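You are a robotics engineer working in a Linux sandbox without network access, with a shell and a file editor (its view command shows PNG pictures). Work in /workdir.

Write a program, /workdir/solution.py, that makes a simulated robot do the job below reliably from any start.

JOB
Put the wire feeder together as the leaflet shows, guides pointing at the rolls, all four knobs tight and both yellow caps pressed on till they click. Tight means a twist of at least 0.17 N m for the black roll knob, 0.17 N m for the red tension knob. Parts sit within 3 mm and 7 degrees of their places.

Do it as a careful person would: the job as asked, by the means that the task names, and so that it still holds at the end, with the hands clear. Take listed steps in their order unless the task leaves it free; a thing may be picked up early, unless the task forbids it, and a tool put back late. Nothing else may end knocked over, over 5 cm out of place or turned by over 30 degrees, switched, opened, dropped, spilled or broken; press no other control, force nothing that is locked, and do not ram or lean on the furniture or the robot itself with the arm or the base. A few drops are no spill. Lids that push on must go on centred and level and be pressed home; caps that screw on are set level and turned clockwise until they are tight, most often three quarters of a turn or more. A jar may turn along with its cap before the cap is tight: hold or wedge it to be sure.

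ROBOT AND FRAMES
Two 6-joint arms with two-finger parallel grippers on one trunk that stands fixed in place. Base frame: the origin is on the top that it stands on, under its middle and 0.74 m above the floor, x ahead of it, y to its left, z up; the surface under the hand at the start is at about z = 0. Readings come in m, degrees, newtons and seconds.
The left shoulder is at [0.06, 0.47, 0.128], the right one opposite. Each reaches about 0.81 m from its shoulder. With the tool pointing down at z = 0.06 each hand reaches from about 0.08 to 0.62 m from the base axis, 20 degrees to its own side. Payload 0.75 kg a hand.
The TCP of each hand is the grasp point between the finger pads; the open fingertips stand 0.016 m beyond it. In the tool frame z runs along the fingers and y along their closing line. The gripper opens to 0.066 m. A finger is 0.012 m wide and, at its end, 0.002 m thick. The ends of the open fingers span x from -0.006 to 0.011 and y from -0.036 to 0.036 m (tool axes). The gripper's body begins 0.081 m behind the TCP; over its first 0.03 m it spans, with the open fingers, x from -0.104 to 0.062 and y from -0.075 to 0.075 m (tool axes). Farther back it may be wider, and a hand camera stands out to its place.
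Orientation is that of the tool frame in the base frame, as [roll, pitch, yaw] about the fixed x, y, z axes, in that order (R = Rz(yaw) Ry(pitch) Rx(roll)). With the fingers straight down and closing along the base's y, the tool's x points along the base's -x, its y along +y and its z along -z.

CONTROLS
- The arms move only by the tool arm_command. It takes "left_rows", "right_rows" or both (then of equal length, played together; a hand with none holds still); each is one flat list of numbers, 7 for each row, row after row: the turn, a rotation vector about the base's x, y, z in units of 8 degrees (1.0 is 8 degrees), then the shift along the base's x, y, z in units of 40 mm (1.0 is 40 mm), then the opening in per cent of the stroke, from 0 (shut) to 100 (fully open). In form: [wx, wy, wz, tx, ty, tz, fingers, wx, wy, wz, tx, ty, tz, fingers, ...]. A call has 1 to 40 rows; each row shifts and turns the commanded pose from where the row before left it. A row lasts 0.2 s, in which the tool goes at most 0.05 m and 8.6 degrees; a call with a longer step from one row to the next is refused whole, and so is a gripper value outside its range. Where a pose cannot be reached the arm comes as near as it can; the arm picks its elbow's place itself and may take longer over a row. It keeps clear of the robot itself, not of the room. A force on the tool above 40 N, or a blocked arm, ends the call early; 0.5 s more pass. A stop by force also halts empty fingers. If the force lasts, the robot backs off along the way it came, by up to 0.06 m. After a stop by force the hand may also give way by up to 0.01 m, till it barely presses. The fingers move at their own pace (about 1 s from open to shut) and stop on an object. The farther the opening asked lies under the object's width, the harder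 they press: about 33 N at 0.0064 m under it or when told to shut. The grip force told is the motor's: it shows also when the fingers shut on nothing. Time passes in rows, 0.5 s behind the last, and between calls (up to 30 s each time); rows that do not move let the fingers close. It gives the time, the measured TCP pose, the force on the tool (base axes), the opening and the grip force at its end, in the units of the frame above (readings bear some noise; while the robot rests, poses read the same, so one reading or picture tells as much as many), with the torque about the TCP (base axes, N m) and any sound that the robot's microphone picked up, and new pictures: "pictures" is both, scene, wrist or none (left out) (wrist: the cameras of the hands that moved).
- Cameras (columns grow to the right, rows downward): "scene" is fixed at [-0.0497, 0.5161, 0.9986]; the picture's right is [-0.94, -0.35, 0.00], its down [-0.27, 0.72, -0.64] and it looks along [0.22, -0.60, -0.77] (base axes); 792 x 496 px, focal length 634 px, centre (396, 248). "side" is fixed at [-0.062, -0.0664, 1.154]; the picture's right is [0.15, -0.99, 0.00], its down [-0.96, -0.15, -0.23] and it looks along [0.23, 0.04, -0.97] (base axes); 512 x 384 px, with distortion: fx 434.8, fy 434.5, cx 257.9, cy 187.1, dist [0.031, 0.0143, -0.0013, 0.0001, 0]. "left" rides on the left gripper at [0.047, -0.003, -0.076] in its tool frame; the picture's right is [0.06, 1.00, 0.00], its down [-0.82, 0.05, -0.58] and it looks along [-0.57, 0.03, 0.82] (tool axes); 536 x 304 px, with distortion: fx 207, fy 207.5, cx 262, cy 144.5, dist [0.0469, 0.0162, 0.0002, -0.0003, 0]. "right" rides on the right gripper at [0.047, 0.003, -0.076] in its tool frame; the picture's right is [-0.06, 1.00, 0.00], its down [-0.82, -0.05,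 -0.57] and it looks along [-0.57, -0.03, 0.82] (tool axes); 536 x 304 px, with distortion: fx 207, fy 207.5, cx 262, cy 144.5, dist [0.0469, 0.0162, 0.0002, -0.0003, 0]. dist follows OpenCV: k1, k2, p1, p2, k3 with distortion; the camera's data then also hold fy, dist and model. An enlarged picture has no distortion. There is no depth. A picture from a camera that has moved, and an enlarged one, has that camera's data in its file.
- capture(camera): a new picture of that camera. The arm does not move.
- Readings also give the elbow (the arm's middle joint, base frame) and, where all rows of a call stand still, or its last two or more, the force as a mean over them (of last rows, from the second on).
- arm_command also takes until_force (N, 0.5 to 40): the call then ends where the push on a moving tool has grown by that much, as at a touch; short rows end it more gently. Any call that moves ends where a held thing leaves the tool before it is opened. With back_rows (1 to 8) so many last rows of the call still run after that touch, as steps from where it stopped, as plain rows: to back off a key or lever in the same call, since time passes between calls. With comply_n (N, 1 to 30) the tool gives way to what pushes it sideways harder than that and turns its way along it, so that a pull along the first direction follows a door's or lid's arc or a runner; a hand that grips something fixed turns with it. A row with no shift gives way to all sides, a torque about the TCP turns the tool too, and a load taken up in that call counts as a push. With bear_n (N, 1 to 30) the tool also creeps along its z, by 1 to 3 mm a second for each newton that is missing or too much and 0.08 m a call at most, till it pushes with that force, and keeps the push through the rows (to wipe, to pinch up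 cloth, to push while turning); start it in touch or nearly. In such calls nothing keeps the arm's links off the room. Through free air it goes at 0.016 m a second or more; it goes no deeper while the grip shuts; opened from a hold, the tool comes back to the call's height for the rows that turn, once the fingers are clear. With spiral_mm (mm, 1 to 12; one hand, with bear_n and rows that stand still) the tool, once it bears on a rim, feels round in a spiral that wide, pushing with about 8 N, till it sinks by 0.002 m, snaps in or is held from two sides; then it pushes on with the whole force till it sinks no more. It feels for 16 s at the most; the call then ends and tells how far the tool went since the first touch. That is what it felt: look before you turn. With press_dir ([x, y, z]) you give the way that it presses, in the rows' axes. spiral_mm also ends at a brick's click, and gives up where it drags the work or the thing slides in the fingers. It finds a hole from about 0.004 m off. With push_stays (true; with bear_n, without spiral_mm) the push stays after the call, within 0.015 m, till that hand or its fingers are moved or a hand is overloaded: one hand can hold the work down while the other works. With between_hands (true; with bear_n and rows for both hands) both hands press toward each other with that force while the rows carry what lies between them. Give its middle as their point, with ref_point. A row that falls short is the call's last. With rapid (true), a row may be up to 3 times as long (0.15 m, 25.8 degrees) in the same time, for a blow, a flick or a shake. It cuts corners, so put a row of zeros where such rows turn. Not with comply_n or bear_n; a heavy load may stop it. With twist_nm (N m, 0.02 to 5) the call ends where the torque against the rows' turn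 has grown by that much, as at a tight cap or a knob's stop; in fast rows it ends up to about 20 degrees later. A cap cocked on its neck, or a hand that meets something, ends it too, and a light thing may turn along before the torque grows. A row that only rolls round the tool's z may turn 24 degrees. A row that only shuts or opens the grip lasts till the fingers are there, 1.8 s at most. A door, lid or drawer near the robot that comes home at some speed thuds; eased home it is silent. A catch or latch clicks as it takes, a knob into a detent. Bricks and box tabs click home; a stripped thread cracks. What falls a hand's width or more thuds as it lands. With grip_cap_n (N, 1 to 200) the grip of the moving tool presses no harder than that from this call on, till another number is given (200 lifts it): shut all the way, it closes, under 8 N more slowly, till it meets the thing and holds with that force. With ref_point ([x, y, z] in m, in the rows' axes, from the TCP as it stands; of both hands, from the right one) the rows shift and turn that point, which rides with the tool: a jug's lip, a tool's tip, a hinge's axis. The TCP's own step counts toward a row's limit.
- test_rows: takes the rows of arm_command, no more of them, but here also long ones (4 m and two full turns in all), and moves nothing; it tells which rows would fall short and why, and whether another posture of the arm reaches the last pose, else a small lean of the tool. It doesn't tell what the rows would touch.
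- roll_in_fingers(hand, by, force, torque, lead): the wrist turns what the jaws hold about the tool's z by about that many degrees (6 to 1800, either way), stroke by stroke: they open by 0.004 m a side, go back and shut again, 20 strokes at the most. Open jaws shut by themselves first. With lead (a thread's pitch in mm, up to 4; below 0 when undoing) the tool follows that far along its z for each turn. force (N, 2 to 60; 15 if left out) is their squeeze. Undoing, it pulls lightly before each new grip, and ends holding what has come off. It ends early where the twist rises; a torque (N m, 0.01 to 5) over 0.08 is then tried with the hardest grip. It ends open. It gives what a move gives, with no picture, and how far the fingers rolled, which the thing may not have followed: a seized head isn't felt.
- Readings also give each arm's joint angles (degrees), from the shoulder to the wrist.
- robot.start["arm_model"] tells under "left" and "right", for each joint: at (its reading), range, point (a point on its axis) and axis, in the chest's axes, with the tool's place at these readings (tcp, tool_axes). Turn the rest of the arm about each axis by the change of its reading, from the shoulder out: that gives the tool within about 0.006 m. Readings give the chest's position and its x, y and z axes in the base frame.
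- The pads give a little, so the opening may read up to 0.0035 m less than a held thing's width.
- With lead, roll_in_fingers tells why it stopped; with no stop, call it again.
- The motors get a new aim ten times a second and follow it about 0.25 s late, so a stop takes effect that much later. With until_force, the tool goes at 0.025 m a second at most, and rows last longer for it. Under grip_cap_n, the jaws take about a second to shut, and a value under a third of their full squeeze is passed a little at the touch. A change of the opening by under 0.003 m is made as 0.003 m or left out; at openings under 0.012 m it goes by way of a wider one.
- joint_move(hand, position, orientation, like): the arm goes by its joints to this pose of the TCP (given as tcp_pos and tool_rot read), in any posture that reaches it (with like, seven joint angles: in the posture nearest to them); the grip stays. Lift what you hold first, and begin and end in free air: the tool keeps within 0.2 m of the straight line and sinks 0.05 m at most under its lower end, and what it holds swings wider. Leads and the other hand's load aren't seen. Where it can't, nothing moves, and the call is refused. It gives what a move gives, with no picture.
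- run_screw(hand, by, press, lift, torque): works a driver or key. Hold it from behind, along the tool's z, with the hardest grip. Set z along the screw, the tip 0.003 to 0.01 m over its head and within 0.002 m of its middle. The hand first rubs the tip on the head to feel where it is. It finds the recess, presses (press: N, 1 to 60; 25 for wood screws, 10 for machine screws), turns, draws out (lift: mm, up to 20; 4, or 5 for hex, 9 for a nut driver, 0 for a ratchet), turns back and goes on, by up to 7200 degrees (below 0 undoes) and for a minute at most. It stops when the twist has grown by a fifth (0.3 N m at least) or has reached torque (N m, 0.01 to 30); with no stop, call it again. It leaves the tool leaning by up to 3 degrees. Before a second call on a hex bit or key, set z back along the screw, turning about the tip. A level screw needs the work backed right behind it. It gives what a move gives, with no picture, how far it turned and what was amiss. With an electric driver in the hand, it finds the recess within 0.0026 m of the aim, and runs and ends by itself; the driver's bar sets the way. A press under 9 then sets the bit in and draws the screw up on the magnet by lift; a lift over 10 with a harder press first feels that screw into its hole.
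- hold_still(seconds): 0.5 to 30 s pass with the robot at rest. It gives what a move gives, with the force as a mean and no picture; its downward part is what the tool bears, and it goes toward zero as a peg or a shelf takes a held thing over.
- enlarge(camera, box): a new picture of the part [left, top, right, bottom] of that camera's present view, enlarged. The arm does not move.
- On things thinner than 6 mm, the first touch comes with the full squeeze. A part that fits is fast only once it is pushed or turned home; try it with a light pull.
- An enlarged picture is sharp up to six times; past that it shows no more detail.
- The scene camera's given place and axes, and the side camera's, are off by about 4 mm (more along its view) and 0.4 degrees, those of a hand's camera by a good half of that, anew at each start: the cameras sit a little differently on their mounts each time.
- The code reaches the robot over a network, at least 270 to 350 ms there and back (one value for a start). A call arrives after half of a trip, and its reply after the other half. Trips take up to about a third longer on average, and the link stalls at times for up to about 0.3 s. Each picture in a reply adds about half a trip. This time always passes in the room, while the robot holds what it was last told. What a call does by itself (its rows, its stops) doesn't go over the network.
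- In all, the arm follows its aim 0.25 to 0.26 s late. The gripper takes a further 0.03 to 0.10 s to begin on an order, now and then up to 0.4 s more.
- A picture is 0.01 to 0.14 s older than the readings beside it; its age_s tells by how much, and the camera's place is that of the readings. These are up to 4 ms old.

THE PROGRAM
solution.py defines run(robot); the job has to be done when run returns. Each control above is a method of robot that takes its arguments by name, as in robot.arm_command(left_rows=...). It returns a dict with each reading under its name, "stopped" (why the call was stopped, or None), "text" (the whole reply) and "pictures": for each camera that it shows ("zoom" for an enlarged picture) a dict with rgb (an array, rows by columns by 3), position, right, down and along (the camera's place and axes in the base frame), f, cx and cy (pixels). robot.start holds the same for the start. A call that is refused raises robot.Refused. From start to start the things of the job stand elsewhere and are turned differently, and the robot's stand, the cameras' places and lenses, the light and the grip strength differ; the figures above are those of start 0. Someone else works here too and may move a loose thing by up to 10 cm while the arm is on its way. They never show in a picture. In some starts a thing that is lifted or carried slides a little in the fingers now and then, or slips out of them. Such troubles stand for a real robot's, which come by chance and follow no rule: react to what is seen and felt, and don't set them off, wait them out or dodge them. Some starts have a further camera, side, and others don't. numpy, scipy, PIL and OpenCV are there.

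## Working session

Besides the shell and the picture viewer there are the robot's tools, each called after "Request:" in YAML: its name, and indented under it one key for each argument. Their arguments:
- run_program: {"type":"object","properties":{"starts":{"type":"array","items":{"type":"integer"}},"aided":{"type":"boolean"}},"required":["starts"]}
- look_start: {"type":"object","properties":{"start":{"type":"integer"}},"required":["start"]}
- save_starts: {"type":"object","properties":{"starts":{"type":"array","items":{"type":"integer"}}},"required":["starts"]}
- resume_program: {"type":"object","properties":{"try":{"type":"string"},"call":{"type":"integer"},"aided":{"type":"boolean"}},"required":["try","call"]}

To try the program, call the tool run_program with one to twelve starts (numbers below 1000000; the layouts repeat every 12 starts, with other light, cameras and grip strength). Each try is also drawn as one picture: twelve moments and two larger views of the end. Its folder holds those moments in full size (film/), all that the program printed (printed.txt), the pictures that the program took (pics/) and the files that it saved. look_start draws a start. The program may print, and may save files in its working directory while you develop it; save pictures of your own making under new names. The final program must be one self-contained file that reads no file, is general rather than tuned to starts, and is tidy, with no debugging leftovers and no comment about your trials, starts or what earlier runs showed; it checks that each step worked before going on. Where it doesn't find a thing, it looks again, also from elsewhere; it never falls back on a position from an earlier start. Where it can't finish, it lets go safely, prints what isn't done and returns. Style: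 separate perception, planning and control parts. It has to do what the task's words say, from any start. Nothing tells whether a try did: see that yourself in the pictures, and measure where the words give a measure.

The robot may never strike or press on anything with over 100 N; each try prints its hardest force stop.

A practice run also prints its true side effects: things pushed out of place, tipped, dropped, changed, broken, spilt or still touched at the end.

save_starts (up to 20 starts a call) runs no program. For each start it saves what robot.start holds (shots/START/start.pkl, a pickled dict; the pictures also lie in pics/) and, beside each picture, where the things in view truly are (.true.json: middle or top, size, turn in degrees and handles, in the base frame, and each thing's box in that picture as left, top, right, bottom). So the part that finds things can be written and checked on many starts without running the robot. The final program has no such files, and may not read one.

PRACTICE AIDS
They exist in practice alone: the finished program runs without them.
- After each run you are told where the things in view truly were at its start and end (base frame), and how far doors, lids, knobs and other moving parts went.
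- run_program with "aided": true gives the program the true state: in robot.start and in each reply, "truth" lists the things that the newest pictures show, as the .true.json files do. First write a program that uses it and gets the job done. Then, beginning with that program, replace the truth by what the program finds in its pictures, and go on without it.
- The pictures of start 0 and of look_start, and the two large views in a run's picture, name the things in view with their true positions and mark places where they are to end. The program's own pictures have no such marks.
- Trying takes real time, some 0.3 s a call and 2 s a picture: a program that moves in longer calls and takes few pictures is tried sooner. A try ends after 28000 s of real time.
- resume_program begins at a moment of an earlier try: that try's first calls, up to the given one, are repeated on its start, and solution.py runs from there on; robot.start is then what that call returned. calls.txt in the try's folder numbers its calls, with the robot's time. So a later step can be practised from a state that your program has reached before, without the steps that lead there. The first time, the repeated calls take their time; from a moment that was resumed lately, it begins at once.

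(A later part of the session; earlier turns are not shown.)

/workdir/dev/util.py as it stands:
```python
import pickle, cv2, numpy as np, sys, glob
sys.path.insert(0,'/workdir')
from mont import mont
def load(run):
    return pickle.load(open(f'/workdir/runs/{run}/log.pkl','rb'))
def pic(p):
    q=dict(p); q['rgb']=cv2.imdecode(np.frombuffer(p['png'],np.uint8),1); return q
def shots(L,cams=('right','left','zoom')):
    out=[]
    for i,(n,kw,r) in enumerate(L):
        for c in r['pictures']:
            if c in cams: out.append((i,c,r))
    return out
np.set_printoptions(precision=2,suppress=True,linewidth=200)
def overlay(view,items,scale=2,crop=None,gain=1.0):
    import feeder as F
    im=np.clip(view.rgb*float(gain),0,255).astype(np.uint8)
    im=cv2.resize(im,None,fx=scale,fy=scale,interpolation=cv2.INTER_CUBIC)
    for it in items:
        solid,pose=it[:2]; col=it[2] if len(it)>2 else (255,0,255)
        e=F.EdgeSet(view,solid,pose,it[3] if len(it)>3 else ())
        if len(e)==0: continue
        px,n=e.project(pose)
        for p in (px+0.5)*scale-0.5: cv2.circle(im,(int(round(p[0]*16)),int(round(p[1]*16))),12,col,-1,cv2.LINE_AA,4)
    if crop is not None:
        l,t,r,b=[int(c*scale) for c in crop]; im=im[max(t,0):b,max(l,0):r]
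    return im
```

```bash
cd /workdir; cat src/20_shapes.py src/38_spot.py
```

```text
# =============================================================================
# The feeder and its parts (millimetres)
# =============================================================================
# The plate's frame lies on its top face, in the middle pocket: x runs along the wire (blue to
# brass), y toward the motor. A part's frame lies under its middle; a guide points along its x.

PLATE_HEIGHT = 35 * MM
POCKETS = [(-94, 0), (0, 0), (94, 0)]
SHAFTS = [(-45, -20), (45, -20)]
PINS = [(-19, 46.1), (19, 46.1)]
STUDS = [(-71, 46.1), (71, 46.1)]


def plate_shape():
    shape = Solid(3.0).box((-118, -55, -8), (118, 70, 0)).box((-115.5, -52.5, -35), (115.5, 67.5, -8))
    shape.box((-26, 70, -35), (26, 122, 17), edges=False).turned((0, 96, -8), X, [(26, 25), (110, 25)], edges=False)
    shape.box((-141, -13, -35), (141, 13, -29), edges=False)
    shape.spacing = 2 * MM
    for x, y in POCKETS:
        shape.square_mark((x, y, 0), 23, 15)
    for x, y in SHAFTS:
        shape.turned((x, y, 0), Z, [(0, 14.9), (5.6, 14.9)]).turned((x, y, 0), Z, [(19.2, 2.8), (30.2, 2.8)])
        shape.box((x - 5.7, y - 5.7, 5.6), (x + 5.7, y + 5.7, 19.2))
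    for x, y in PINS:
        shape.turned((x, y, 0), Z, [(0, 3.9), (25.9, 3.9)])
    for x, y in STUDS:
        shape.turned((x, y, 0), Z, [(0, 3.7), (32.7, 3.7)])
    return shape


def roll_shape():
    shape = Solid(1.5).turned((0, 0, 0), Z, [(0.3, 19.9), (13.3, 19.9), (14, 19.4)], soft=(1,))
    shape.spacing = 0.8 * MM
    return shape.square_mark((0, 0, 14), 12.5, 12.5).square_mark((0, 0, 0.3), 12.5, 12.5, -Z)


def lever_shape():
    shape = Solid(2.0).box((-37, -12, 0), (37, 12, 18)).box((-11, -42, 0), (11, -12, 3), edges=False)
    shape.turned((0, -31.1, 0), Z, [(5, 15.1), (18.5, 15.1), (19.3, 14.5)], soft=(1,)).round_mark((0, -31.1, 19.3), 11.1)
    shape.turned((0, -31.1, 0), Z, [(19.3, 5.5), (23, 4.5)], edges=False)
    shape.spacing = 1 * MM
    for x in (-26, 26):
        shape.round_mark((x, 0, 18), 4.65).round_mark((x, 0, 0), 4.65, -Z)
    return shape


def knob_shape(radius, height, chamfer, bore):
    shape = Solid(1.2).turned((0, 0, 0), Z, [(0, radius), (height - chamfer, radius), (height, radius - chamfer)])
    shape.spacing = 0.6 * MM
    return shape.round_mark((0, 0, 0), bore, -Z)


def grip(point, width, degrees=90):
    """A pinch: where the pads' middle lies on the part, their closing line, and the width between them."""
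    return np.array(point) * MM, turn(Z * degrees * DEG) @ X, width * MM


@dataclass(eq=False)
class Kind:
    """A sort of part. `period` is the turn after which it looks the same (0: it is round).
    Its `grips` are firm enough to fit it by; the `spare_grips` only serve to move it.
    A `reversible` one is the same either way up."""
    name: str
    colour: str
    shape: Solid
    period: float
    grips: list
    spare_grips: tuple = ()
    reversible: bool = False

    @cached_property
    def spins(self):
        """The turns about its own axis that leave it as it is."""
        return [upright((0, 0, 0), angle) for angle in np.arange(0, 359 * DEG, self.period or 15 * DEG)]

    @cached_property
    def rests(self):
        """The poses in which it can lie on a level top, with its middle over the origin; upright comes first."""
        faces, middle, downs = ConvexHull(self.shape.points).equations, self.shape.middle, []
        for face in faces[np.argsort(faces[:, 2])]:
            under_middle = middle - face[:3] * (face[:3] @ middle + face[3])
            margin = 1.5 * MM * (Z - face[2] * face[:3])
            stable = all((faces @ np.r_[under_middle + side * margin, 1]).max() < 1e-9 for side in (-1, 1))
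            known = any(spin[:3, :3] @ down @ face[:3] > 0.93 for down in downs + [Z] * self.reversible for spin in self.spins)
            if stable and not known:
                downs.append(face[:3])
        poses = [frame(rotation=turn_onto(unit(down + 1e-9 * Y), -Z)) @ frame(-middle) for down in downs]
        return [shifted(pose, -carry(pose, self.shape.points)[:, 2].min() * Z) for pose in poses]

    @cached_property
    def spun_rests(self):
        return np.array([rest @ spin for rest in self.rests for spin in self.spins])


@dataclass(eq=False)
class Step:
    """One part to fit. All heights count up from its seat: it first meets the plate at `entry`
    (with the point `leading` of its underside) and slides down freely as far as `rest`."""
    kind: Kind
    place: tuple
    yaw: float
    entry: float
    rest: float = 0.0
    fastening: str = ''
    leading: tuple = (0, 0)

    @property
    def seat(self):
        return upright(np.array(self.place) * MM, self.yaw)

    def holds_down(self, other):
        return bool(self.fastening) and other is not self and np.hypot(*np.subtract(self.place, other.place)[:2]) < 30

    def __str__(self):
        return f'{self.kind.name} ({("inlet side", "middle", "outlet side")[int(np.sign(self.place[0])) + 1]})'


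def guide(name, colour, tail):
    shape = Solid(1.2).box((-10.9, -6.9, 0), (10.9, 6.9, 29.9)).turned((0, 0, 21), X, NOSE, soft=(1,))
    shape.turned((0, 0, 21), -X, tail, soft=range(1, len(tail) - 1))
    front, back = NOSE[-1][0], tail[-1][0]
    spare_grips = (grip((-12, 0, 26), 13), grip((12, 0, 26), 13), grip((18.5, 0, 24), 11), grip(((front - back) / 2, 0, 21), front + back, 0))
    if tail is NOSE:
        return Kind(name, colour, shape, 180 * DEG, [grip((0, 0, 21), 14)], spare_grips[1:])
    return Kind(name, colour, shape, 360 * DEG, [grip((0, 0, 21), 14)], (*spare_grips, grip((3 - back, 0, 24), 2 * tail[-1][1])))


NOSE = [(10.9, 4.95), (17.2, 4.95), (28.1, 1.7)]
PLATE = plate_shape()
PLATE_TOP = np.array([(-118, -55, 35), (118, -55, 35), (118, 70, 35), (-118, 70, 35)]) * MM
MOTOR_TOP = np.array([(x, y, 46) for x in range(-20, 105, 8) for y in (84, 96, 108)]) * MM

BLUE_GUIDE = guide('blue guide', 'blue', [(10.9, 4), (20.2, 6.9)])
WHITE_GUIDE = guide('white guide', 'white', NOSE)
BRASS_GUIDE = guide('brass guide', 'brass', [(10.9, 5.5), (23, 5.5)])
ROLL = Kind('drive roll', 'steel', roll_shape(), 90 * DEG, [grip((0, 0, 11.5), 40, degrees) for degrees in (90, 75, 105)],
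            tuple(grip((0, 0, 11.5), 40, degrees) for degrees in (30, 45, 60)), reversible=True)
ROLL_KNOB = Kind('black roll knob', 'black', knob_shape(12.7, 18, 1.6, 3.4), 0, [grip((0, 0, 11.5), 25)])
LEVER = Kind('pressure arm', 'steel', lever_shape(), 360 * DEG, [grip((x, 0, 10.5), 24) for x in (-28, 28)])
CAP = Kind('yellow cap', 'yellow', knob_shape(8, 16, 1.3, 4.3), 0, [grip((0, 0, 12.5), 16)], (grip((0, 0, 5), 16),))
TENSION_KNOB = Kind('red tension knob', 'red', knob_shape(12.7, 32, 1.6, 4.3), 0, [grip((0, 0, 18), 25)])

LEAFLET_STEPS = [
    Step(BLUE_GUIDE, (*POCKETS[0], -8), 0, 8 * MM),
    Step(WHITE_GUIDE, (*POCKETS[1], -8), 0, 8 * MM),
    Step(BRASS_GUIDE, (*POCKETS[2], -8), np.pi, 8 * MM),
    *(Step(ROLL, (*shaft, 6), 0, 13.5 * MM) for shaft in SHAFTS),
    *(Step(ROLL_KNOB, (*shaft, 20), 0, 10.5 * MM, 6 * MM, 'thread') for shaft in SHAFTS),
    *(Step(LEVER, (45 * side, 46.1, 0), 0, 33 * MM, leading=(26 * side, 0)) for side in (-1, 1)),
    *(Step(CAP, (*pin, 18), 0, 8 * MM, 3 * MM, 'snap') for pin in PINS),
    *(Step(TENSION_KNOB, (*stud, 18), 0, 15 * MM, 8 * MM, 'thread') for stud in STUDS),
]

LEAFLET_FACE = np.array([(-209, 0, 2), (209, 0, 2), (209, 151, 263), (-209, 151, 263)]) * MM
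LEAFLET = Solid().block([(x, y, z) for x in (-222, 222) for y, z in ((-3, 0), (150, 267), (198, 0), (162, 267))], edges=False)
TABLE_GRID = np.array([(x, y, 0) for x in np.arange(-0.06, 0.66, 0.015) for y in np.arange(-0.58, 0.30, 0.015)])
# =============================================================================
# Perception: spotting parts by colour and outline
# =============================================================================

def hidden_by(solids, eye, points, margin):
    """Which points lie, seen from the eye, in or behind any of the solids, given as (shape, pose)."""
    hidden = np.zeros(len(points), bool)
    for shape, pose in solids:
        back = inverse(pose)
        hidden[~hidden] = shape.hides(carry(back, eye), carry(back, points[~hidden]), margin)
    return hidden


class Patch:
    """The piece of a view around a place, seen square on: where it has a colour, and where known things cover it."""

    CELL = 1.5 * MM

    def __init__(self, view, mark, middle, radius, level, solids):
        eye, ahead = view.pose[:3, 3], carry(inverse(view.pose), middle)
        self.pose = view.pose @ frame(rotation=turn_onto(Z, unit(ahead)))
        self.distance, self.level, self.half = np.linalg.norm(ahead), level, int(radius / self.CELL) + 6
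        across = np.arange(-self.half, self.half + 1) * self.CELL
        size = (len(across), len(across))
        rays = np.dstack([*np.meshgrid(across, across), np.full(size, self.distance)]).reshape(-1, 3) @ self.pose[:3, :3].T
        pixels = view.pixels_of_base(eye + rays)
        self.near = [(shape, pose) for shape, pose in solids
                     if np.hypot(*carry(inverse(self.pose) @ pose, shape.middle)[:2]) < shape.radius + 2 * radius]

        def open_down_to(height, margin):
            points = eye + rays * (height - eye[2]) / np.minimum(rays[:, 2:], -1e-3)
            return (view.shows(pixels) & ~hidden_by(self.near, eye, points, margin)).reshape(size)

        self.mark = cv2.remap(mark, np.float32(pixels.reshape(*size, 2)), None, cv2.INTER_LINEAR)
        self.shown, self.plain = open_down_to(middle[2], MM), open_down_to(level + 3.5 * MM, 3 * MM)

    def outline(self, kind, pose, whole=False):
        """The cells that a part covers with its colour; the sides of steel parts mirror the table instead."""
        cells = np.zeros_like(self.mark)
        for corners in kind.shape.corners:
            corners = carry(pose, corners)
            if kind.colour == 'steel' and not whole:
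                corners = corners[corners[:, 2] > max(corners[:, 2].mean(), self.level + 4 * MM)]
            seen = carry(inverse(self.pose), corners)
            places = seen[:, :2] / seen[:, 2:] * self.distance / self.CELL + self.half
            if len(places):
                cv2.fillConvexPoly(cells, cv2.convexHull(np.int32(16 * places)), 1.0, shift=4)
        return cells

    def slide(self, kind, pose, reach):
        """Shifts a part at its level to where it covers most of the colour: gives how much, and the pose."""
        reach = int(reach / self.CELL)
        gains = cv2.matchTemplate((self.mark - 0.4) * self.shown, self.outline(kind, pose)[reach:-reach, reach:-reach], cv2.TM_CCORR)
        row, column = np.unravel_index(gains.argmax(), gains.shape)
        shift = self.pose[:3, :2] @ (column - reach, row - reach) * self.CELL
        return gains.max(), shifted(pose, shift - self.pose[:3, 2] * shift[2] / self.pose[2, 2])

    def judge(self, kind, pose):
        """How much of a part shows, and how much more of the colour there is inside its outline than around it."""
        away = cv2.distanceTransform(np.uint8(self.outline(kind, pose, whole=True) == 0), cv2.DIST_L2, 3)
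        inside, around = (self.outline(kind, pose) > 0) & self.shown, (away > 1.2) & (away < 4.2) & self.plain
        return self.shown[away < 2.2].mean(), self.mark[inside].sum() / (inside.sum() + 1) - self.mark[around].sum() / (around.sum() + 1)


@dataclass(eq=False)
class Part:
    """A part and its pose (in the base frame, or in the tool's while it is held), and how well it was seen."""
    kind: Kind
    pose: np.ndarray
    distance: float = np.inf
    share: float = 0.0
    contrast: float = 0.0
    support: float = 0.0

    @property
    def middle(self):
        return carry(self.pose, self.kind.shape.middle)

    @property
    def level(self):
        return carry(self.pose, self.kind.shape.points)[:, 2].min()

    @property
    def likeness(self):
        return self.contrast + self.support - 0.1 * (tilt_of(self.pose) > 0.3)

    @property
    def sharpness(self):
        return self.share ** 2 / self.distance


def turned_by_bore(view, part, last_pose):
    """A knob's or cap's pose, end over end if need be: only the dark bore tells one end from the other."""
    eye, angles = view.pose[:3, 3], np.arange(0, 360, 20)[:, None] * DEG
    poses = (part.pose, part.pose @ turned_about(frame(), part.kind.shape.middle, turn(X * np.pi)))
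    bore_shows, bore_hidden = sorted(poses, key=lambda pose: carry(inverse(pose), eye)[2])
    rings = [carry(bore_shows, radius * (np.cos(angles) * X + np.sin(angles) * Y)) for radius in (2 * MM, 6 * MM)]
    end_in_view = unit(carry(inverse(bore_shows), eye))[2] < -0.25 and view.shows(view.pixels_of_base(rings[1])).mean() > 0.8
    if last_pose is not None and not end_in_view:
        return max(poses, key=lambda pose: pose[:3, 2] @ last_pose[:3, 2])
    inner, outer = (np.median(view.values(view.image.sum(axis=2), ring)) for ring in rings)
    return bore_shows if inner < 0.73 * outer else bore_hidden


def match_part(view, mark, kind, place, rests, solids, last_pose=None):
    """The part of a kind that best explains the view near a place on a level top.

    Poses are proposed by the colour and by where the part was last seen; its edges then settle them.
    """
    reach = max(12 * MM, 0.4 * kind.shape.radius)
    patch = Patch(view, mark, place + kind.shape.middle[2] * Z, kind.shape.radius + reach, place[2], solids)
    tries = [patch.slide(kind, upright(place, yaw) @ rest, reach) for rest in rests
             for yaw in np.arange(0, 2 * np.pi if tilt_of(rest) > 0.3 else kind.period or 0.1, 15.001 * DEG)]
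    tries.sort(key=lambda entry: -entry[0])
    found = [Part(kind, tries[0][1], patch.distance, *patch.judge(kind, tries[0][1]))]
    proposals = [] if last_pose is None else [last_pose]
    if found[0].share > 0.35 and found[0].contrast > 0.38:
        proposals += [pose for gain, pose in tries[:6 * len(rests)] if gain >= 0.75 * tries[0][0]]
    to_camera = inverse(view.pose)
    screens = [(shape, to_camera @ pose, MM) for shape, pose in patch.near]
    doubt = in_axes(scatter((0.2, 0.2, 6), (2, 2, 0.5)), to_camera[:3, :3])
    for pose in proposals:
        fit = locate(view, kind.shape, to_camera @ pose, doubt, screens)
        pose = nudged(pose, step_between(pose, view.pose @ fit.pose) * (0, 0, 1, 1, 1, 0))
        found.append(Part(kind, pose, patch.distance, *patch.judge(kind, pose), fit.support))
    global FOUND; FOUND = found  #D
    best = max(found, key=lambda part: part.likeness + 0.3 * part.share)
    if len(rests) > 1 and not kind.period:
        best.pose = turned_by_bore(view, best, last_pose)
    return best


def spot_parts(view, marks, wanted, solids, plate):
    """Possible parts in the patches of colour that no known solid explains; wanted maps kinds to their rests."""
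    eye, found = view.pose[:3, 3], []
    pixels = np.dstack(np.meshgrid(*(np.arange(1.5, length, 4) for length in view.size)))
    tops = view.on_level(pixels, PLATE_HEIGHT + 3.5 * MM)
    on_plate = (np.abs(carry(inverse(plate), tops) - PLATE_TOP.mean(axis=0)) < np.ptp(PLATE_TOP, axis=0) / 2)[:, :2].all(axis=1)
    points = np.where(on_plate[:, None], tops, view.on_level(pixels, 3.5 * MM))
    plain = ~hidden_by(solids, eye, points, 3 * MM) & (np.linalg.norm(points - eye, axis=1) < 0.45)
    plain, on_plate = (cv2.resize(np.float32(flags.reshape(pixels.shape[:2])), tuple(view.size)) > 0.5 for flags in (plain, on_plate))
    for kind, rests in wanted.items():
        blobs = np.uint8((cv2.GaussianBlur(marks[kind.colour], (0, 0), 1.2) > 0.4) & plain & view.free)
        _, _, sizes, middles = cv2.connectedComponentsWithStats(blobs)
        for count, pixel in zip(sizes[1:, cv2.CC_STAT_AREA], middles[1:]):
            level = PLATE_HEIGHT * on_plate[int(pixel[1]), int(pixel[0])]
            middle = view.on_level(pixel, level + kind.shape.middle[2])[0]
            ahead = carry(inverse(view.pose), middle)
            area = count * ahead[2] ** 3 / np.linalg.norm(ahead) / view.focal.prod()
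            on_table = (np.abs(middle - TABLE_GRID.mean(axis=0)) < np.ptp(TABLE_GRID, axis=0) / 2)[:2].all()
            if on_table and 0.2 < area / kind.shape.radius ** 2 < 4.5:
                found.append(match_part(view, marks[kind.colour], kind, np.r_[middle[:2], level], rests, solids))
    return found
```

```bash
cd /workdir; for s in 143 152 146; do echo == $s; cat runs/027_start$s/printed.txt; wc -l runs/027_start$s/calls.txt; ls runs/027_start$s/pics | wc -l; done; cat dev/build.py
```

```text
== 143
red tension knob (inlet side): the knob is not between the fingers
red tension knob (outlet side): no such part was found where the hand can take it
red tension knob (outlet side): no such part was found where the hand can take it
red tension knob (outlet side): no such part was found where the hand can take it
red tension knob (outlet side): no such part was found where the hand can take it
red tension knob (outlet side): no such part was found where the hand can take it
red tension knob (outlet side): no such part was found where the hand can take it
red tension knob (outlet side): no such part was found where the hand can take it
red tension knob (outlet side): no such part was found where the hand can take it
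Giving up: red tension knob (outlet side) went wrong too often.
Not done: red tension knob (outlet side)
612 runs/027_start143/calls.txt
244
== 152
drive roll (outlet side): the part has slipped out of the fingers
black roll knob (outlet side): no such part was found where the hand can take it
black roll knob (outlet side): no such part was found where the hand can take it
black roll knob (outlet side): no such part was found where the hand can take it
black roll knob (outlet side): no such part was found where the hand can take it
black roll knob (outlet side): no such part was found where the hand can take it
black roll knob (outlet side): no such part was found where the hand can take it
black roll knob (outlet side): no such part was found where the hand can take it
black roll knob (outlet side): no such part was found where the hand can take it
Giving up: black roll knob (outlet side) went wrong too often.
Not done: black roll knob (outlet side), pressure arm (inlet side), pressure arm (outlet side), yellow cap (inlet side), yellow cap (outlet side), red tension knob (inlet side), red tension knob (outlet side)
810 runs/027_start152/calls.txt
654
== 146
black roll knob (outlet side): stopped in row 6 (right hand): the force on the tool changed by as much as was asked; the commanded pose now lies on the row's line, as far along as the tool got
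black roll knob (outlet side): stopped in row 6 (right hand): the force on the tool changed by as much as was asked; the commanded pose now lies on the row's line, as far along as the tool got
black roll knob (outlet side): stopped in row 7 (right hand): the force on the tool changed by as much as was asked; the commanded pose now lies on the row's line, as far along as the tool got
black roll knob (outlet side): stopped in row 7 (right hand): the force on the tool changed by as much as was asked; the commanded pose now lies on the row's line, as far along as the tool got
The feeder is assembled.
605 runs/027_start146/calls.txt
212
import glob,sys
def source(upto='zz'):
    return '\n\n'.join(open(f).read().rstrip()+'\n' for f in sorted(glob.glob('/workdir/src/*.py')) if f.split('/')[-1][:2]<=upto)
if __name__=='__main__':
    s=source()
    open('/workdir/dev/feeder.py','w').write(s)
    if len(sys.argv)>1:
        if sys.argv[1]!='final':
            s=s.replace("import itertools\n","import os as _os\n_os.environ['OPENBLAS_NUM_THREADS']='1'\nimport itertools\n",1); res=None
            for f in sys.argv[1:]:
                if ':' in f: res=(f.split(':')[0],int(f.split(':')[1]))
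                elif f!='dev': s+='\n\n'+open(f).read()
            s+=f'\n_RESUME={res!r}\n'+open('/workdir/dev/logwrap.py').read()
        else: s=''.join(l for l in s.splitlines(True) if not l.rstrip().endswith('#D'))
        open('/workdir/solution.py','w').write(s)
```

View /workdir/runs/027_start143/film.png

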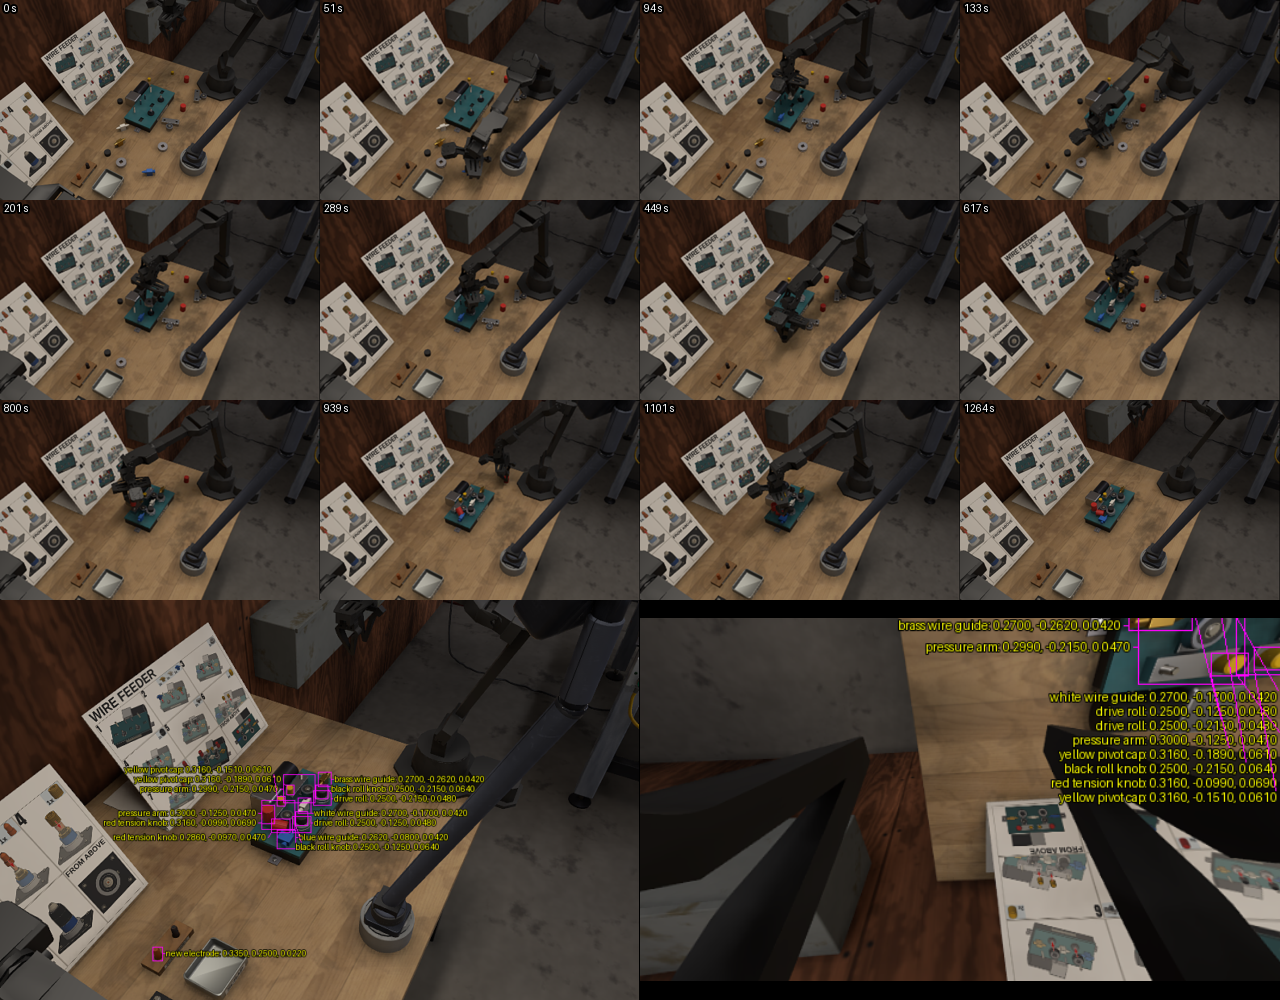

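```bash
cd /workdir; python3 dev/build.py dev; cat dev/logwrap.py; cat dev/rd.py; cat dev/sum.py
```

```text
# ---- development wrapper ----
import pickle as _pk, time as _tm, traceback as _tb, cv2 as _cv
class _Log:
    def __init__(s, robot):
        s._r=robot; s.Refused=robot.Refused; s.log=[]; s._old=[]
        if _RESUME:
            s._old=_pk.load(open(f'/workdir/runs/{_RESUME[0]}/log.pkl','rb'))[:_RESUME[1]+1]; s.start=s._replay('start')
        else: s.start=robot.start; s._add('start',{},robot.start)
    def _replay(s,name):
        e=s._old.pop(0); s.log.append(e); assert e[0]==name,(len(s.log),e[0],name)
        if 'refused' in e[2]: raise s.Refused(e[2]['refused'])
        return {**e[2],'pictures':{c:{**p,'rgb':_cv.imdecode(np.frombuffer(p['png'],np.uint8),1)} for c,p in e[2]['pictures'].items()}}
    def _add(s,name,kw,r):
        q={k:v for k,v in r.items() if k!='pictures'}
        q['pictures']={c:{**{k:v for k,v in p.items() if k!='rgb'},'png':_cv.imencode('.png',p['rgb'])[1].tobytes()} for c,p in r.get('pictures',{}).items()}
        s.log.append((name,kw,q))
    def __getattr__(s,name):
        def g(**kw):
            if s._old: return s._replay(name)
            try: r=getattr(s._r,name)(**kw)
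            except s.Refused as e:
                s.log.append((name,kw,{'refused':str(e),'pictures':{}})); raise
            s._add(name,kw,r); return r
        return g
_VIEWS=[]; _take_in=Bench.take_in
def _logged_take_in(self,picture,angles,opening,held=None,**kw):
    v=_take_in(self,picture,angles,opening,held,**kw); c=self.calibration
    if not kw: _VIEWS.append(dict(call=len(LOG.log)-1,pose=v.pose,tool=c.tool(angles),mount=c.mount(),plate=c.plate(),opening=opening,angles=angles,held=held and (held.kind.name,held.pose),
        fitted=[LEAFLET_STEPS.index(x) for x in self.fitted],leaflets=self.leaflets,state=c.state,first=c.first_plate,loose=[(p.kind.name,p.pose) for p in self.loose]))
    return v
Bench.take_in=_logged_take_in
_run=run
def run(robot):
    global LOG
    L=LOG=_Log(robot); t0=_tm.time(); _cv.setNumThreads(1)
    import sys as _sys
    _so=_sys.stdout; _sys.stdout=open('out.txt','w',buffering=1)
    try: _run(L)
    except Exception: print(_tb.format_exc()); print(_tb.format_exc()[-600:],file=_so)
    finally:
        _sys.stdout.close(); _sys.stdout=_so
        print('real time',round(_tm.time()-t0),'cpu',round(_tm.process_time()),'calls',len(L.log))
        _pk.dump(L.log,open('log.pkl','wb')); _pk.dump(_VIEWS,open('views.pkl','wb'))
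"""rd.py RUN a b [name]: readings"""
from util import *
L=load(sys.argv[1]); np.set_printoptions(precision=1)
for i in range(int(sys.argv[2]),min(len(L),int(sys.argv[3]))):
    n,kw,r=L[i]
    if 'refused' in r: print(i,r['refused']); continue
    s='left' if 'left_rows' in kw or kw.get('camera')=='left' else 'right'
    if n=='capture':
        if len(sys.argv)>4: print(i,'pic',[(t['centre'],t['yaw'],t['tilt']) for t in r.get('truth',[]) if sys.argv[4] in t['name']])
    else: print(i,len(kw[s+'_rows'])//7,np.array(r[s+'_tcp_pos'])*1e3,np.delete(r[s+'_joint angles'],2),r[s+'_ft_force'],r[s+'_grip_width'],(r['stopped'] or '')[:70],r.get('heard') or '')
import sys,glob,re
for d in sorted(glob.glob(f'/workdir/runs/{sys.argv[1]}_*'),key=lambda d:int(d.split('start')[1])):
    out=[];feel=[];step='';last=None
    for l in open(d+'/out.txt'):
        l=l.strip()
        if l.startswith('====='): step=''.join(w[0] if i else w[:3] for i,w in enumerate(l[6:].replace('(','').split()[:-2]))+l.split()[-1]
        elif step.startswith('las') and l.startswith('INSPECT'): continue
        elif l.startswith('FEEL'): feel.append(step[:3]+l[-1])
        elif re.match(r'(SETBACK|fit|no fit|t=|held|seated|grasp|width|search|leaflet|tight|down|again|NEW|plate|The feeder is|>> None \| stopped in row \d+ \(right hand\): (the torque grew|it sank)|>> snap|#)',l): continue
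        else:
            l=l[:int(sys.argv[2]) if len(sys.argv)>2 else 110]
            if l not in [o[1] for o in out[-4:]]: out.append((step,l))
    print('##',d.split('/')[-1],'feel:',' '.join(feel))
    for s,l in out[:int(sys.argv[3]) if len(sys.argv)>3 else 16]: print('  ',s,l)
```

Request:
run_program:
  starts: [143,152,146]
  aided: true

```text
start 143: the program ran to its end; ended at 1168 s after 574 calls; force stops 0; side effects: none; picture: runs/028_start143/film.png
truly, at the start (base frame, m): blue wire guide middle [0.127, 0.114, 0.015], turned 32.0 degrees; white wire guide middle [0.324, -0.017, 0.015], turned -129.0 degrees; brass wire guide middle [0.291, 0.051, 0.015], turned -115.0 degrees; drive roll middle [0.135, -0.014, 0.007], turned -123.0 degrees; pressure arm middle [0.159, -0.126, 0.012], turned -163.0 degrees; drive roll middle [0.24, 0.123, 0.007], turned -112.0 degrees; pressure arm middle [0.11, -0.345, 0.012], turned -71.0 degrees; black roll knob middle [0.424, -0.144, 0.009], turned 161.0 degrees; red tension knob middle [0.15, -0.237, 0.016], turned -164.0 degrees; yellow pivot cap middle [0.381, -0.339, 0.008], turned 122.0 degrees; black roll knob middle [0.311, 0.112, 0.009], turned -95.0 degrees; red tension knob middle [0.214, -0.42, 0.016], turned 122.0 degrees; yellow pivot cap middle [0.301, -0.439, 0.008], turned -50.0 degrees; brass retaining cap middle [0.31, 0.49, 0.016], turned -90.0 degrees; leaflet middle [0.559, 0.34, 0.133], turned -90.0 degrees; copper nozzle middle [0.22, 0.49, 0.023], turned -90.0 degrees
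truly, at the end (base frame, m): blue wire guide middle [0.27, -0.08, 0.042], turned -89.0 degrees; white wire guide middle [0.27, -0.17, 0.042], turned -90.0 degrees; brass wire guide middle [0.27, -0.261, 0.042], turned 90.0 degrees; drive roll middle [0.25, -0.125, 0.048], turned -180.0 degrees; pressure arm middle [0.299, -0.216, 0.047], turned -90.0 degrees; drive roll middle [0.25, -0.215, 0.048], turned -90.0 degrees; pressure arm middle [0.299, -0.125, 0.047], turned -90.0 degrees; black roll knob middle [0.25, -0.125, 0.064], turned 176.0 degrees; red tension knob middle [0.316, -0.099, 0.069], turned 168.0 degrees; yellow pivot cap middle [0.316, -0.189, 0.061], turned 167.0 degrees; black roll knob middle [0.25, -0.215, 0.064], turned -157.0 degrees; red tension knob middle [0.316, -0.241, 0.069], turned 83.0 degrees; yellow pivot cap middle [0.316, -0.151, 0.061], turned -7.0 degrees; brass retaining cap middle [0.31, 0.49, 0.016], turned -90.0 degrees; copper nozzle middle [0.22, 0.49, 0.023], turned -90.0 degrees; new electrode middle [0.335, 0.25, 0.022], turned -90.0 degrees
real time 1280 cpu 79 calls 575

start 152: the program ran to its end; ended at 1268 s after 624 calls; force stops 0; side effects: none; picture: runs/028_start152/film.png
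truly, at the start (base frame, m): blue wire guide middle [0.191, -0.056, 0.015], turned 88.0 degrees; white wire guide middle [0.252, -0.014, 0.015], turned 139.0 degrees; brass wire guide middle [0.316, 0.071, 0.015], turned 80.0 degrees; drive roll middle [0.204, 0.073, 0.007], turned -92.0 degrees; pressure arm middle [0.171, -0.146, 0.012], turned 77.0 degrees; drive roll middle [0.374, 0.094, 0.007], turned 25.0 degrees; pressure arm middle [0.207, -0.371, 0.012], turned -102.0 degrees; black roll knob middle [0.378, -0.093, 0.009], turned -113.0 degrees; red tension knob middle [0.279, -0.379, 0.016], turned -138.0 degrees; yellow pivot cap middle [0.274, -0.481, 0.008], turned 123.0 degrees; black roll knob middle [0.475, 0.087, 0.009], turned 18.0 degrees; red tension knob middle [0.362, -0.336, 0.016], turned 109.0 degrees; yellow pivot cap middle [0.34, -0.467, 0.008], turned 100.0 degrees; brass retaining cap middle [0.31, 0.49, 0.016], turned -90.0 degrees; leaflet middle [0.559, 0.34, 0.133], turned -90.0 degrees; copper nozzle middle [0.22, 0.49, 0.023], turned -90.0 degrees
truly, at the end (base frame, m): blue wire guide middle [0.27, -0.08, 0.042], turned -90.0 degrees; white wire guide middle [0.27, -0.17, 0.042], turned 90.0 degrees; brass wire guide middle [0.27, -0.262, 0.042], turned 90.0 degrees; drive roll middle [0.25, -0.125, 0.048], turned -90.0 degrees; pressure arm middle [0.299, -0.125, 0.047], turned -91.0 degrees; drive roll middle [0.25, -0.215, 0.048], turned -1.0 degrees; pressure arm middle [0.3, -0.215, 0.047], turned -90.0 degrees; black roll knob middle [0.25, -0.125, 0.064], turned -153.0 degrees; red tension knob middle [0.316, -0.099, 0.069], turned -127.0 degrees; yellow pivot cap middle [0.316, -0.151, 0.061], turned 168.0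 degrees; black roll knob middle [0.25, -0.215, 0.064], turned -55.0 degrees; red tension knob middle [0.316, -0.241, 0.069], turned 94.0 degrees; yellow pivot cap middle [0.316, -0.189, 0.061], turned 149.0 degrees; brass retaining cap middle [0.31, 0.49, 0.016], turned -90.0 degrees; copper nozzle middle [0.22, 0.49, 0.023], turned -90.0 degrees; new electrode middle [0.335, 0.25, 0.022], turned -90.0 degrees
real time 1413 cpu 101 calls 625

start 146: the program ran to its end; ended at 1339 s after 652 calls; force stops 0; side effects: none; picture: runs/028_start146/film.png
truly, at the start (base frame, m): blue wire guide middle [0.284, 0.108, 0.015], turned 100.0 degrees; white wire guide middle [0.202, -0.001, 0.015], turned -63.0 degrees; brass wire guide middle [0.42, -0.095, 0.015], turned 76.0 degrees; drive roll middle [0.202, 0.096, 0.007], turned 178.0 degrees; pressure arm middle [0.135, -0.327, 0.012], turned 43.0 degrees; drive roll middle [0.387, 0.076, 0.007], turned -79.0 degrees; pressure arm middle [0.417, -0.344, 0.012], turned 122.0 degrees; black roll knob middle [0.381, 0.004, 0.009], turned -61.0 degrees; red tension knob middle [0.269, -0.353, 0.016], turned 16.0 degrees; yellow pivot cap middle [0.333, -0.423, 0.008], turned 135.0 degrees; black roll knob middle [0.416, 0.18, 0.009], turned -52.0 degrees; red tension knob middle [0.247, -0.423, 0.016], turned -77.0 degrees; yellow pivot cap middle [0.45, -0.428, 0.008], turned 27.0 degrees; brass retaining cap middle [0.31, 0.49, 0.016], turned -90.0 degrees; copper nozzle middle [0.22, 0.49, 0.023], turned -90.0 degrees; leaflet middle [0.559, 0.34, 0.133], turned -90.0 degrees
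truly, at the end (base frame, m): blue wire guide middle [0.27, -0.08, 0.042], turned -90.0 degrees; white wire guide middle [0.27, -0.17, 0.042], turned -90.0 degrees; brass wire guide middle [0.27, -0.262, 0.042], turned 90.0 degrees; drive roll middle [0.25, -0.125, 0.048], turned -180.0 degrees; pressure arm middle [0.3, -0.215, 0.047], turned -90.0 degrees; drive roll middle [0.25, -0.215, 0.048], turned -90.0 degrees; pressure arm middle [0.299, -0.124, 0.047], turned -91.0 degrees; black roll knob middle [0.25, -0.125, 0.064], turned -97.0 degrees; red tension knob middle [0.316, -0.099, 0.069], turned 17.0 degrees; yellow pivot cap middle [0.316, -0.189, 0.061], turned 180.0 degrees; black roll knob middle [0.25, -0.215, 0.064], turned -159.0 degrees; red tension knob middle [0.316, -0.241, 0.069], turned -60.0 degrees; yellow pivot cap middle [0.316, -0.151, 0.061], turned 72.0 degrees; brass retaining cap middle [0.31, 0.49, 0.016], turned -90.0 degrees; copper nozzle middle [0.22, 0.49, 0.023], turned -90.0 degrees; new electrode middle [0.335, 0.25, 0.022], turned -90.0 degrees
real time 1464 cpu 93 calls 653
```

```bash
cd /workdir; cp tmp/solution_027.py solution.py; python3 dev/sum.py 028 140 30; head -c 1500 runs/027_start143/calls.txt; ls runs/027_start143/pics | head; cat runs/027_start143/pics/$(ls runs/027_start143/pics | grep json | sed -n 10p)
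```

```text
## 028_start143 feel: blu0 bra0
    FORGET white guide [ 192.5 -135.6   14.9]
    FORGET drive roll [ 177.5 -129.9    6.8]
   blugis35 FORGET black roll knob [ 154.6 -114.3    9. ]
   driris99 FORGET drive roll [ 151.1 -122.8    6.8]
   blarkos218 set down at [195.  20.   0.] 0.0
## 028_start146 feel: pre0 pre1 pre2
   driros126 set down at [ 105.  -160.    -0.3] 0.0
   blarkos244 set down at [ 105. -160.    0.] 0.0
   blarkos244 FORGET black roll knob [ 384.1 -329.7    9. ]
   blarkos244 >> None | stopped in row 7 (right hand): the force on the tool changed by as much as was asked; the commanded pose now lies on the row's lin
   blarkos244 black roll knob (outlet side): stopped in row 7 (right hand): the force on the tool changed by as much as was asked; the commanded pose now 
   blarkos271 >> None | stopped in row 6 (right hand): the force on the tool changed by as much as was asked; the commanded pose now lies on the row's lin
   blarkos271 black roll knob (outlet side): stopped in row 6 (right hand): the force on the tool changed by as much as was asked; the commanded pose now 
   blarkos287 FORGET black roll knob [ 423.2 -330.5    9. ]
   blarkos287 GONE
## 028_start152 feel: pre0
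   blugis29 set down at [  47.  -193.4    0. ] 0.0
   driros121 set down at [ 135.  -250.    -0.3] 0.0
   blarkos249 NO GRASP [461.4 103.1   9. ] 0.0 27.934164074384167
   blarkos249 HELP [461.4 103.1   9. ] call 249
   blarkos249 ROUTE TIGHT [-13, -7, -5, -7, -4, -4, -5]
   blarkos249 set down at [195.  20.   0.] 0.0
1 1.8 s arm_command
2 5.2 s arm_command
3 5.5 s capture
4 9.3 s arm_command
5 9.6 s capture
6 12.4 s arm_command
7 12.7 s capture
8 17.8 s arm_command
9 18.1 s capture
10 21.0 s arm_command
11 21.3 s capture
12 38.5 s arm_command
13 38.8 s capture
14 44.1 s arm_command
15 44.4 s capture
16 47.2 s arm_command
17 49.0 s arm_command
18 50.7 s arm_command
19 52.5 s arm_command
20 52.8 s capture
21 57.8 s arm_command
22 58.1 s capture
23 60.5 s arm_command
24 62.5 s arm_command
25 64.7 s arm_command
26 65.0 s capture
27 66.7 s arm_command
28 68.0 s arm_command
29 70.0 s arm_command
30 71.6 s arm_command
31 72.0 s capture
32 79.3 s arm_command
33 79.6 s capture
34 82.0 s arm_command
35 84.1 s arm_command
36 85.5 s arm_command
37 87.2 s arm_command
38 89.2 s arm_command
39 89.6 s capture
40 93.7 s arm_command
41 94.0 s capture
42 96.4 s arm_command
43 98.4 s arm_command
44 101.0 s arm_command
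45 101.3 s capture
46 103.1 s arm_command
47 105.3 s arm_command
48 107.0 s arm_command
49 107.3 s capture
50 112.3 s arm_command
51 112.6 s capture
52 114.9 s arm_command
53 117.1 s arm_command
54 118.7 s arm_command
55 120.5 s arm_command
56 120.9 s capture
57 123.4 s arm_command
58 123.8 s capture
59 125.9 s arm_command
60 128.3 s arm_command
61 130.2 s arm_command
62 131.4 s arm_command
63 133.0 s arm_command
64 135.3 s arm_command
65 136.8 s arm_command
66 137.1 s capture
67 140.1 s arm_command
68 140.4 s capture
69 143.0 s arm_command
70 145.7 s arm_command
71 147.3 s arm_command
72 149.1000_left.json
000_left.png
000_right.json
000_right.png
000_scene.json
000_scene.png
000_side.json
000_side.png
004_right.json
004_right.png
{"position": [0.2243, -0.0172, 0.2632], "right": [-0.7144, -0.6984, 0.0433], "down": [-0.551, 0.5996, 0.5804], "along": [-0.4313, 0.3908, -0.8132], "f": 207.0, "cx": 262.0, "cy": 144.5, "fy": 207.5, "dist": [0.0469, 0.0162, 0.0002, -0.0003, 0], "model": "radial", "age_s": 0.044}
```

```bash
cd /workdir; awk '$2>740 && $2<960' runs/027_start143/calls.txt | awk '{printf "%s:%s:%s  ", $1,$2,substr($4,1,1)}'; echo; ls runs/027_start143/pics/*.png | sed 's/.*\///' | tr '\n' ' '; cat dev/util.py; cat mont.py
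```

```text
369:740.4:a  370:742.5:a  371:743.7:a  372:745.0:a  373:747.2:a  374:748.9:a  375:749.2:c  376:753.9:a  377:754.3:c  378:756.6:a  379:758.6:a  380:760.2:a  381:762.1:a  382:762.4:c  383:766.3:a  384:766.6:c  385:769.0:a  386:770.9:a  387:773.1:a  388:774.4:a  389:775.5:a  390:777.8:a  391:779.5:a  392:779.8:c  393:785.0:a  394:785.3:c  395:787.5:a  396:789.8:a  397:791.4:a  398:793.2:a  399:793.5:c  400:797.3:a  401:797.6:c  402:799.8:a  403:801.6:a  404:803.3:a  405:804.9:a  406:806.9:a  407:808.3:a  408:810.2:a  409:811.8:a  410:813.7:a  411:816.1:a  412:816.4:c  413:818.1:a  414:819.5:a  415:821.2:a  416:822.6:a  417:824.6:a  418:826.0:a  419:827.5:a  420:828.9:a  421:831.1:a  422:833.1:a  423:834.3:a  424:836.0:a  425:837.6:a  426:839.6:a  427:841.3:a  428:842.7:a  429:843.7:a  430:845.2:a  431:846.6:a  432:849.8:a  433:851.1:a  434:853.1:a  435:854.8:a  436:855.1:c  437:858.8:a  438:859.1:c  439:863.2:a  440:863.5:c  441:867.7:a  442:868.0:c  443:870.6:a  444:871.0:c  445:880.3:a  446:880.6:c  447:890.7:a  448:891.9:a  449:892.2:c  450:898.0:a  451:898.3:c  452:902.0:a  453:902.4:c  454:906.0:a  455:906.4:c  456:914.7:a  457:915.0:c  458:918.6:a  459:918.9:c  460:921.7:a  461:922.0:c  462:925.5:a  463:925.9:c  464:932.0:a  465:932.3:c  466:934.9:a  467:937.2:a  468:938.8:a  469:940.7:a  470:941.0:c  471:944.8:a  472:945.1:c  473:947.2:a  474:948.9:a  475:950.3:a  476:952.9:a  477:954.8:a  478:955.1:c  479:956.8:a  480:958.2:a  481:959.8:a  
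000_left.png 000_right.png 000_scene.png 000_side.png 004_right.png 006_right.png 009_right.png 012_right.png 014_right.png 017_right.png 020_right.png 026_right.png 029_right.png 034_right.png 040_right.png 043_right.png 050_right.png 053_right.png 058_right.png 063_right.png 065_right.png 072_right.png 074_right.png 084_right.png 087_right.png 093_right.png 095_right.png 104_right.png 108_right.png 111_right.png 116_right.png 119_right.png 123_right.png 129_right.png 131_right.png 137_right.png 139_right.png 144_right.png 149_right.png 152_right.png 157_right.png 159_right.png 164_right.png 242_right.png 245_right.png 256_right.png 259_right.png 267_right.png 269_right.png 275_right.png 277_right.png 281_right.png 360_right.png 362_right.png 368_right.png 370_right.png 375_right.png 380_right.png 382_right.png 388_right.png 390_right.png 396_right.png 401_right.png 403_right.png 409_right.png 411_right.png 422_right.png 424_right.png 430_right.png 432_right.png 440_right.png 442_right.png 447_right.png 449_right.png 461_right.png 486_right.png 488_right.png 490_right.png 492_right.png 494_right.png 496_right.png 500_right.png 502_right.png 504_right.png 506_right.png 508_right.png 510_right.png 512_right.png 514_right.png 516_right.png 522_right.png 524_right.png 530_right.png 599_right.png 601_right.png 604_right.png 606_right.png 608_right.png 610_right.png 614_right.png 616_right.png 618_right.png 621_right.png 623_right.png 625_right.png 628_right.png 630_right.png 632_right.png 635_right.png 637_right.png 640_right.png 642_right.png 645_right.png 647_right.png 650_right.png 652_right.png 656_right.png 658_right.png 661_right.png 663_right.png 666_right.png 668_right.png import pickle, cv2, numpy as np, sys, glob
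sys.path.insert(0,'/workdir')
from mont import mont
def load(run):
    return pickle.load(open(f'/workdir/runs/{run}/log.pkl','rb'))
def pic(p):
    q=dict(p); q['rgb']=cv2.imdecode(np.frombuffer(p['png'],np.uint8),1); return q
def shots(L,cams=('right','left','zoom')):
    out=[]
    for i,(n,kw,r) in enumerate(L):
        for c in r['pictures']:
            if c in cams: out.append((i,c,r))
    return out
np.set_printoptions(precision=2,suppress=True,linewidth=200)
def overlay(view,items,scale=2,crop=None,gain=1.0):
    import feeder as F
    im=np.clip(view.rgb*float(gain),0,255).astype(np.uint8)
    im=cv2.resize(im,None,fx=scale,fy=scale,interpolation=cv2.INTER_CUBIC)
    for it in items:
        solid,pose=it[:2]; col=it[2] if len(it)>2 else (255,0,255)
        e=F.EdgeSet(view,solid,pose,it[3] if len(it)>3 else ())
        if len(e)==0: continue
        px,n=e.project(pose)
        for p in (px+0.5)*scale-0.5: cv2.circle(im,(int(round(p[0]*16)),int(round(p[1]*16))),12,col,-1,cv2.LINE_AA,4)
    if crop is not None:
        l,t,r,b=[int(c*scale) for c in crop]; im=im[max(t,0):b,max(l,0):r]
    return im
import sys, numpy as np
from PIL import Image, ImageDraw
def mont(files, out, cols=2, scale=1.0, labels=None):
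    ims=[Image.open(f).convert('RGB') if isinstance(f,str) else Image.fromarray(f) for f in files]
    ims=[i.resize((int(i.width*scale),int(i.height*scale)),Image.LANCZOS) for i in ims]
    w=max(i.width for i in ims);h=max(i.height for i in ims)
    rows=(len(ims)+cols-1)//cols
    M=Image.new('RGB',(w*cols,h*rows))
    for k,i in enumerate(ims):
        M.paste(i,((k%cols)*w,(k//cols)*h))
        l = labels[k] if labels else (files[k].split('/')[-1] if isinstance(files[k],str) else str(k))
        ImageDraw.Draw(M).text(((k%cols)*w+3,(k//cols)*h+3),l,fill=(255,255,0))
    M.save(out)
if __name__=='__main__':
    mont(sys.argv[4:],sys.argv[1],int(sys.argv[2]),float(sys.argv[3]))
```

```bash
cd /workdir; P=runs/027_start143/pics; python3 mont.py tmp/m143a.png 2 1.4 $P/447_right.png $P/449_right.png $P/461_right.png $P/486_right.png $P/488_right.png $P/490_right.png $P/492_right.png $P/494_right.png
```

```text
(no output)
```

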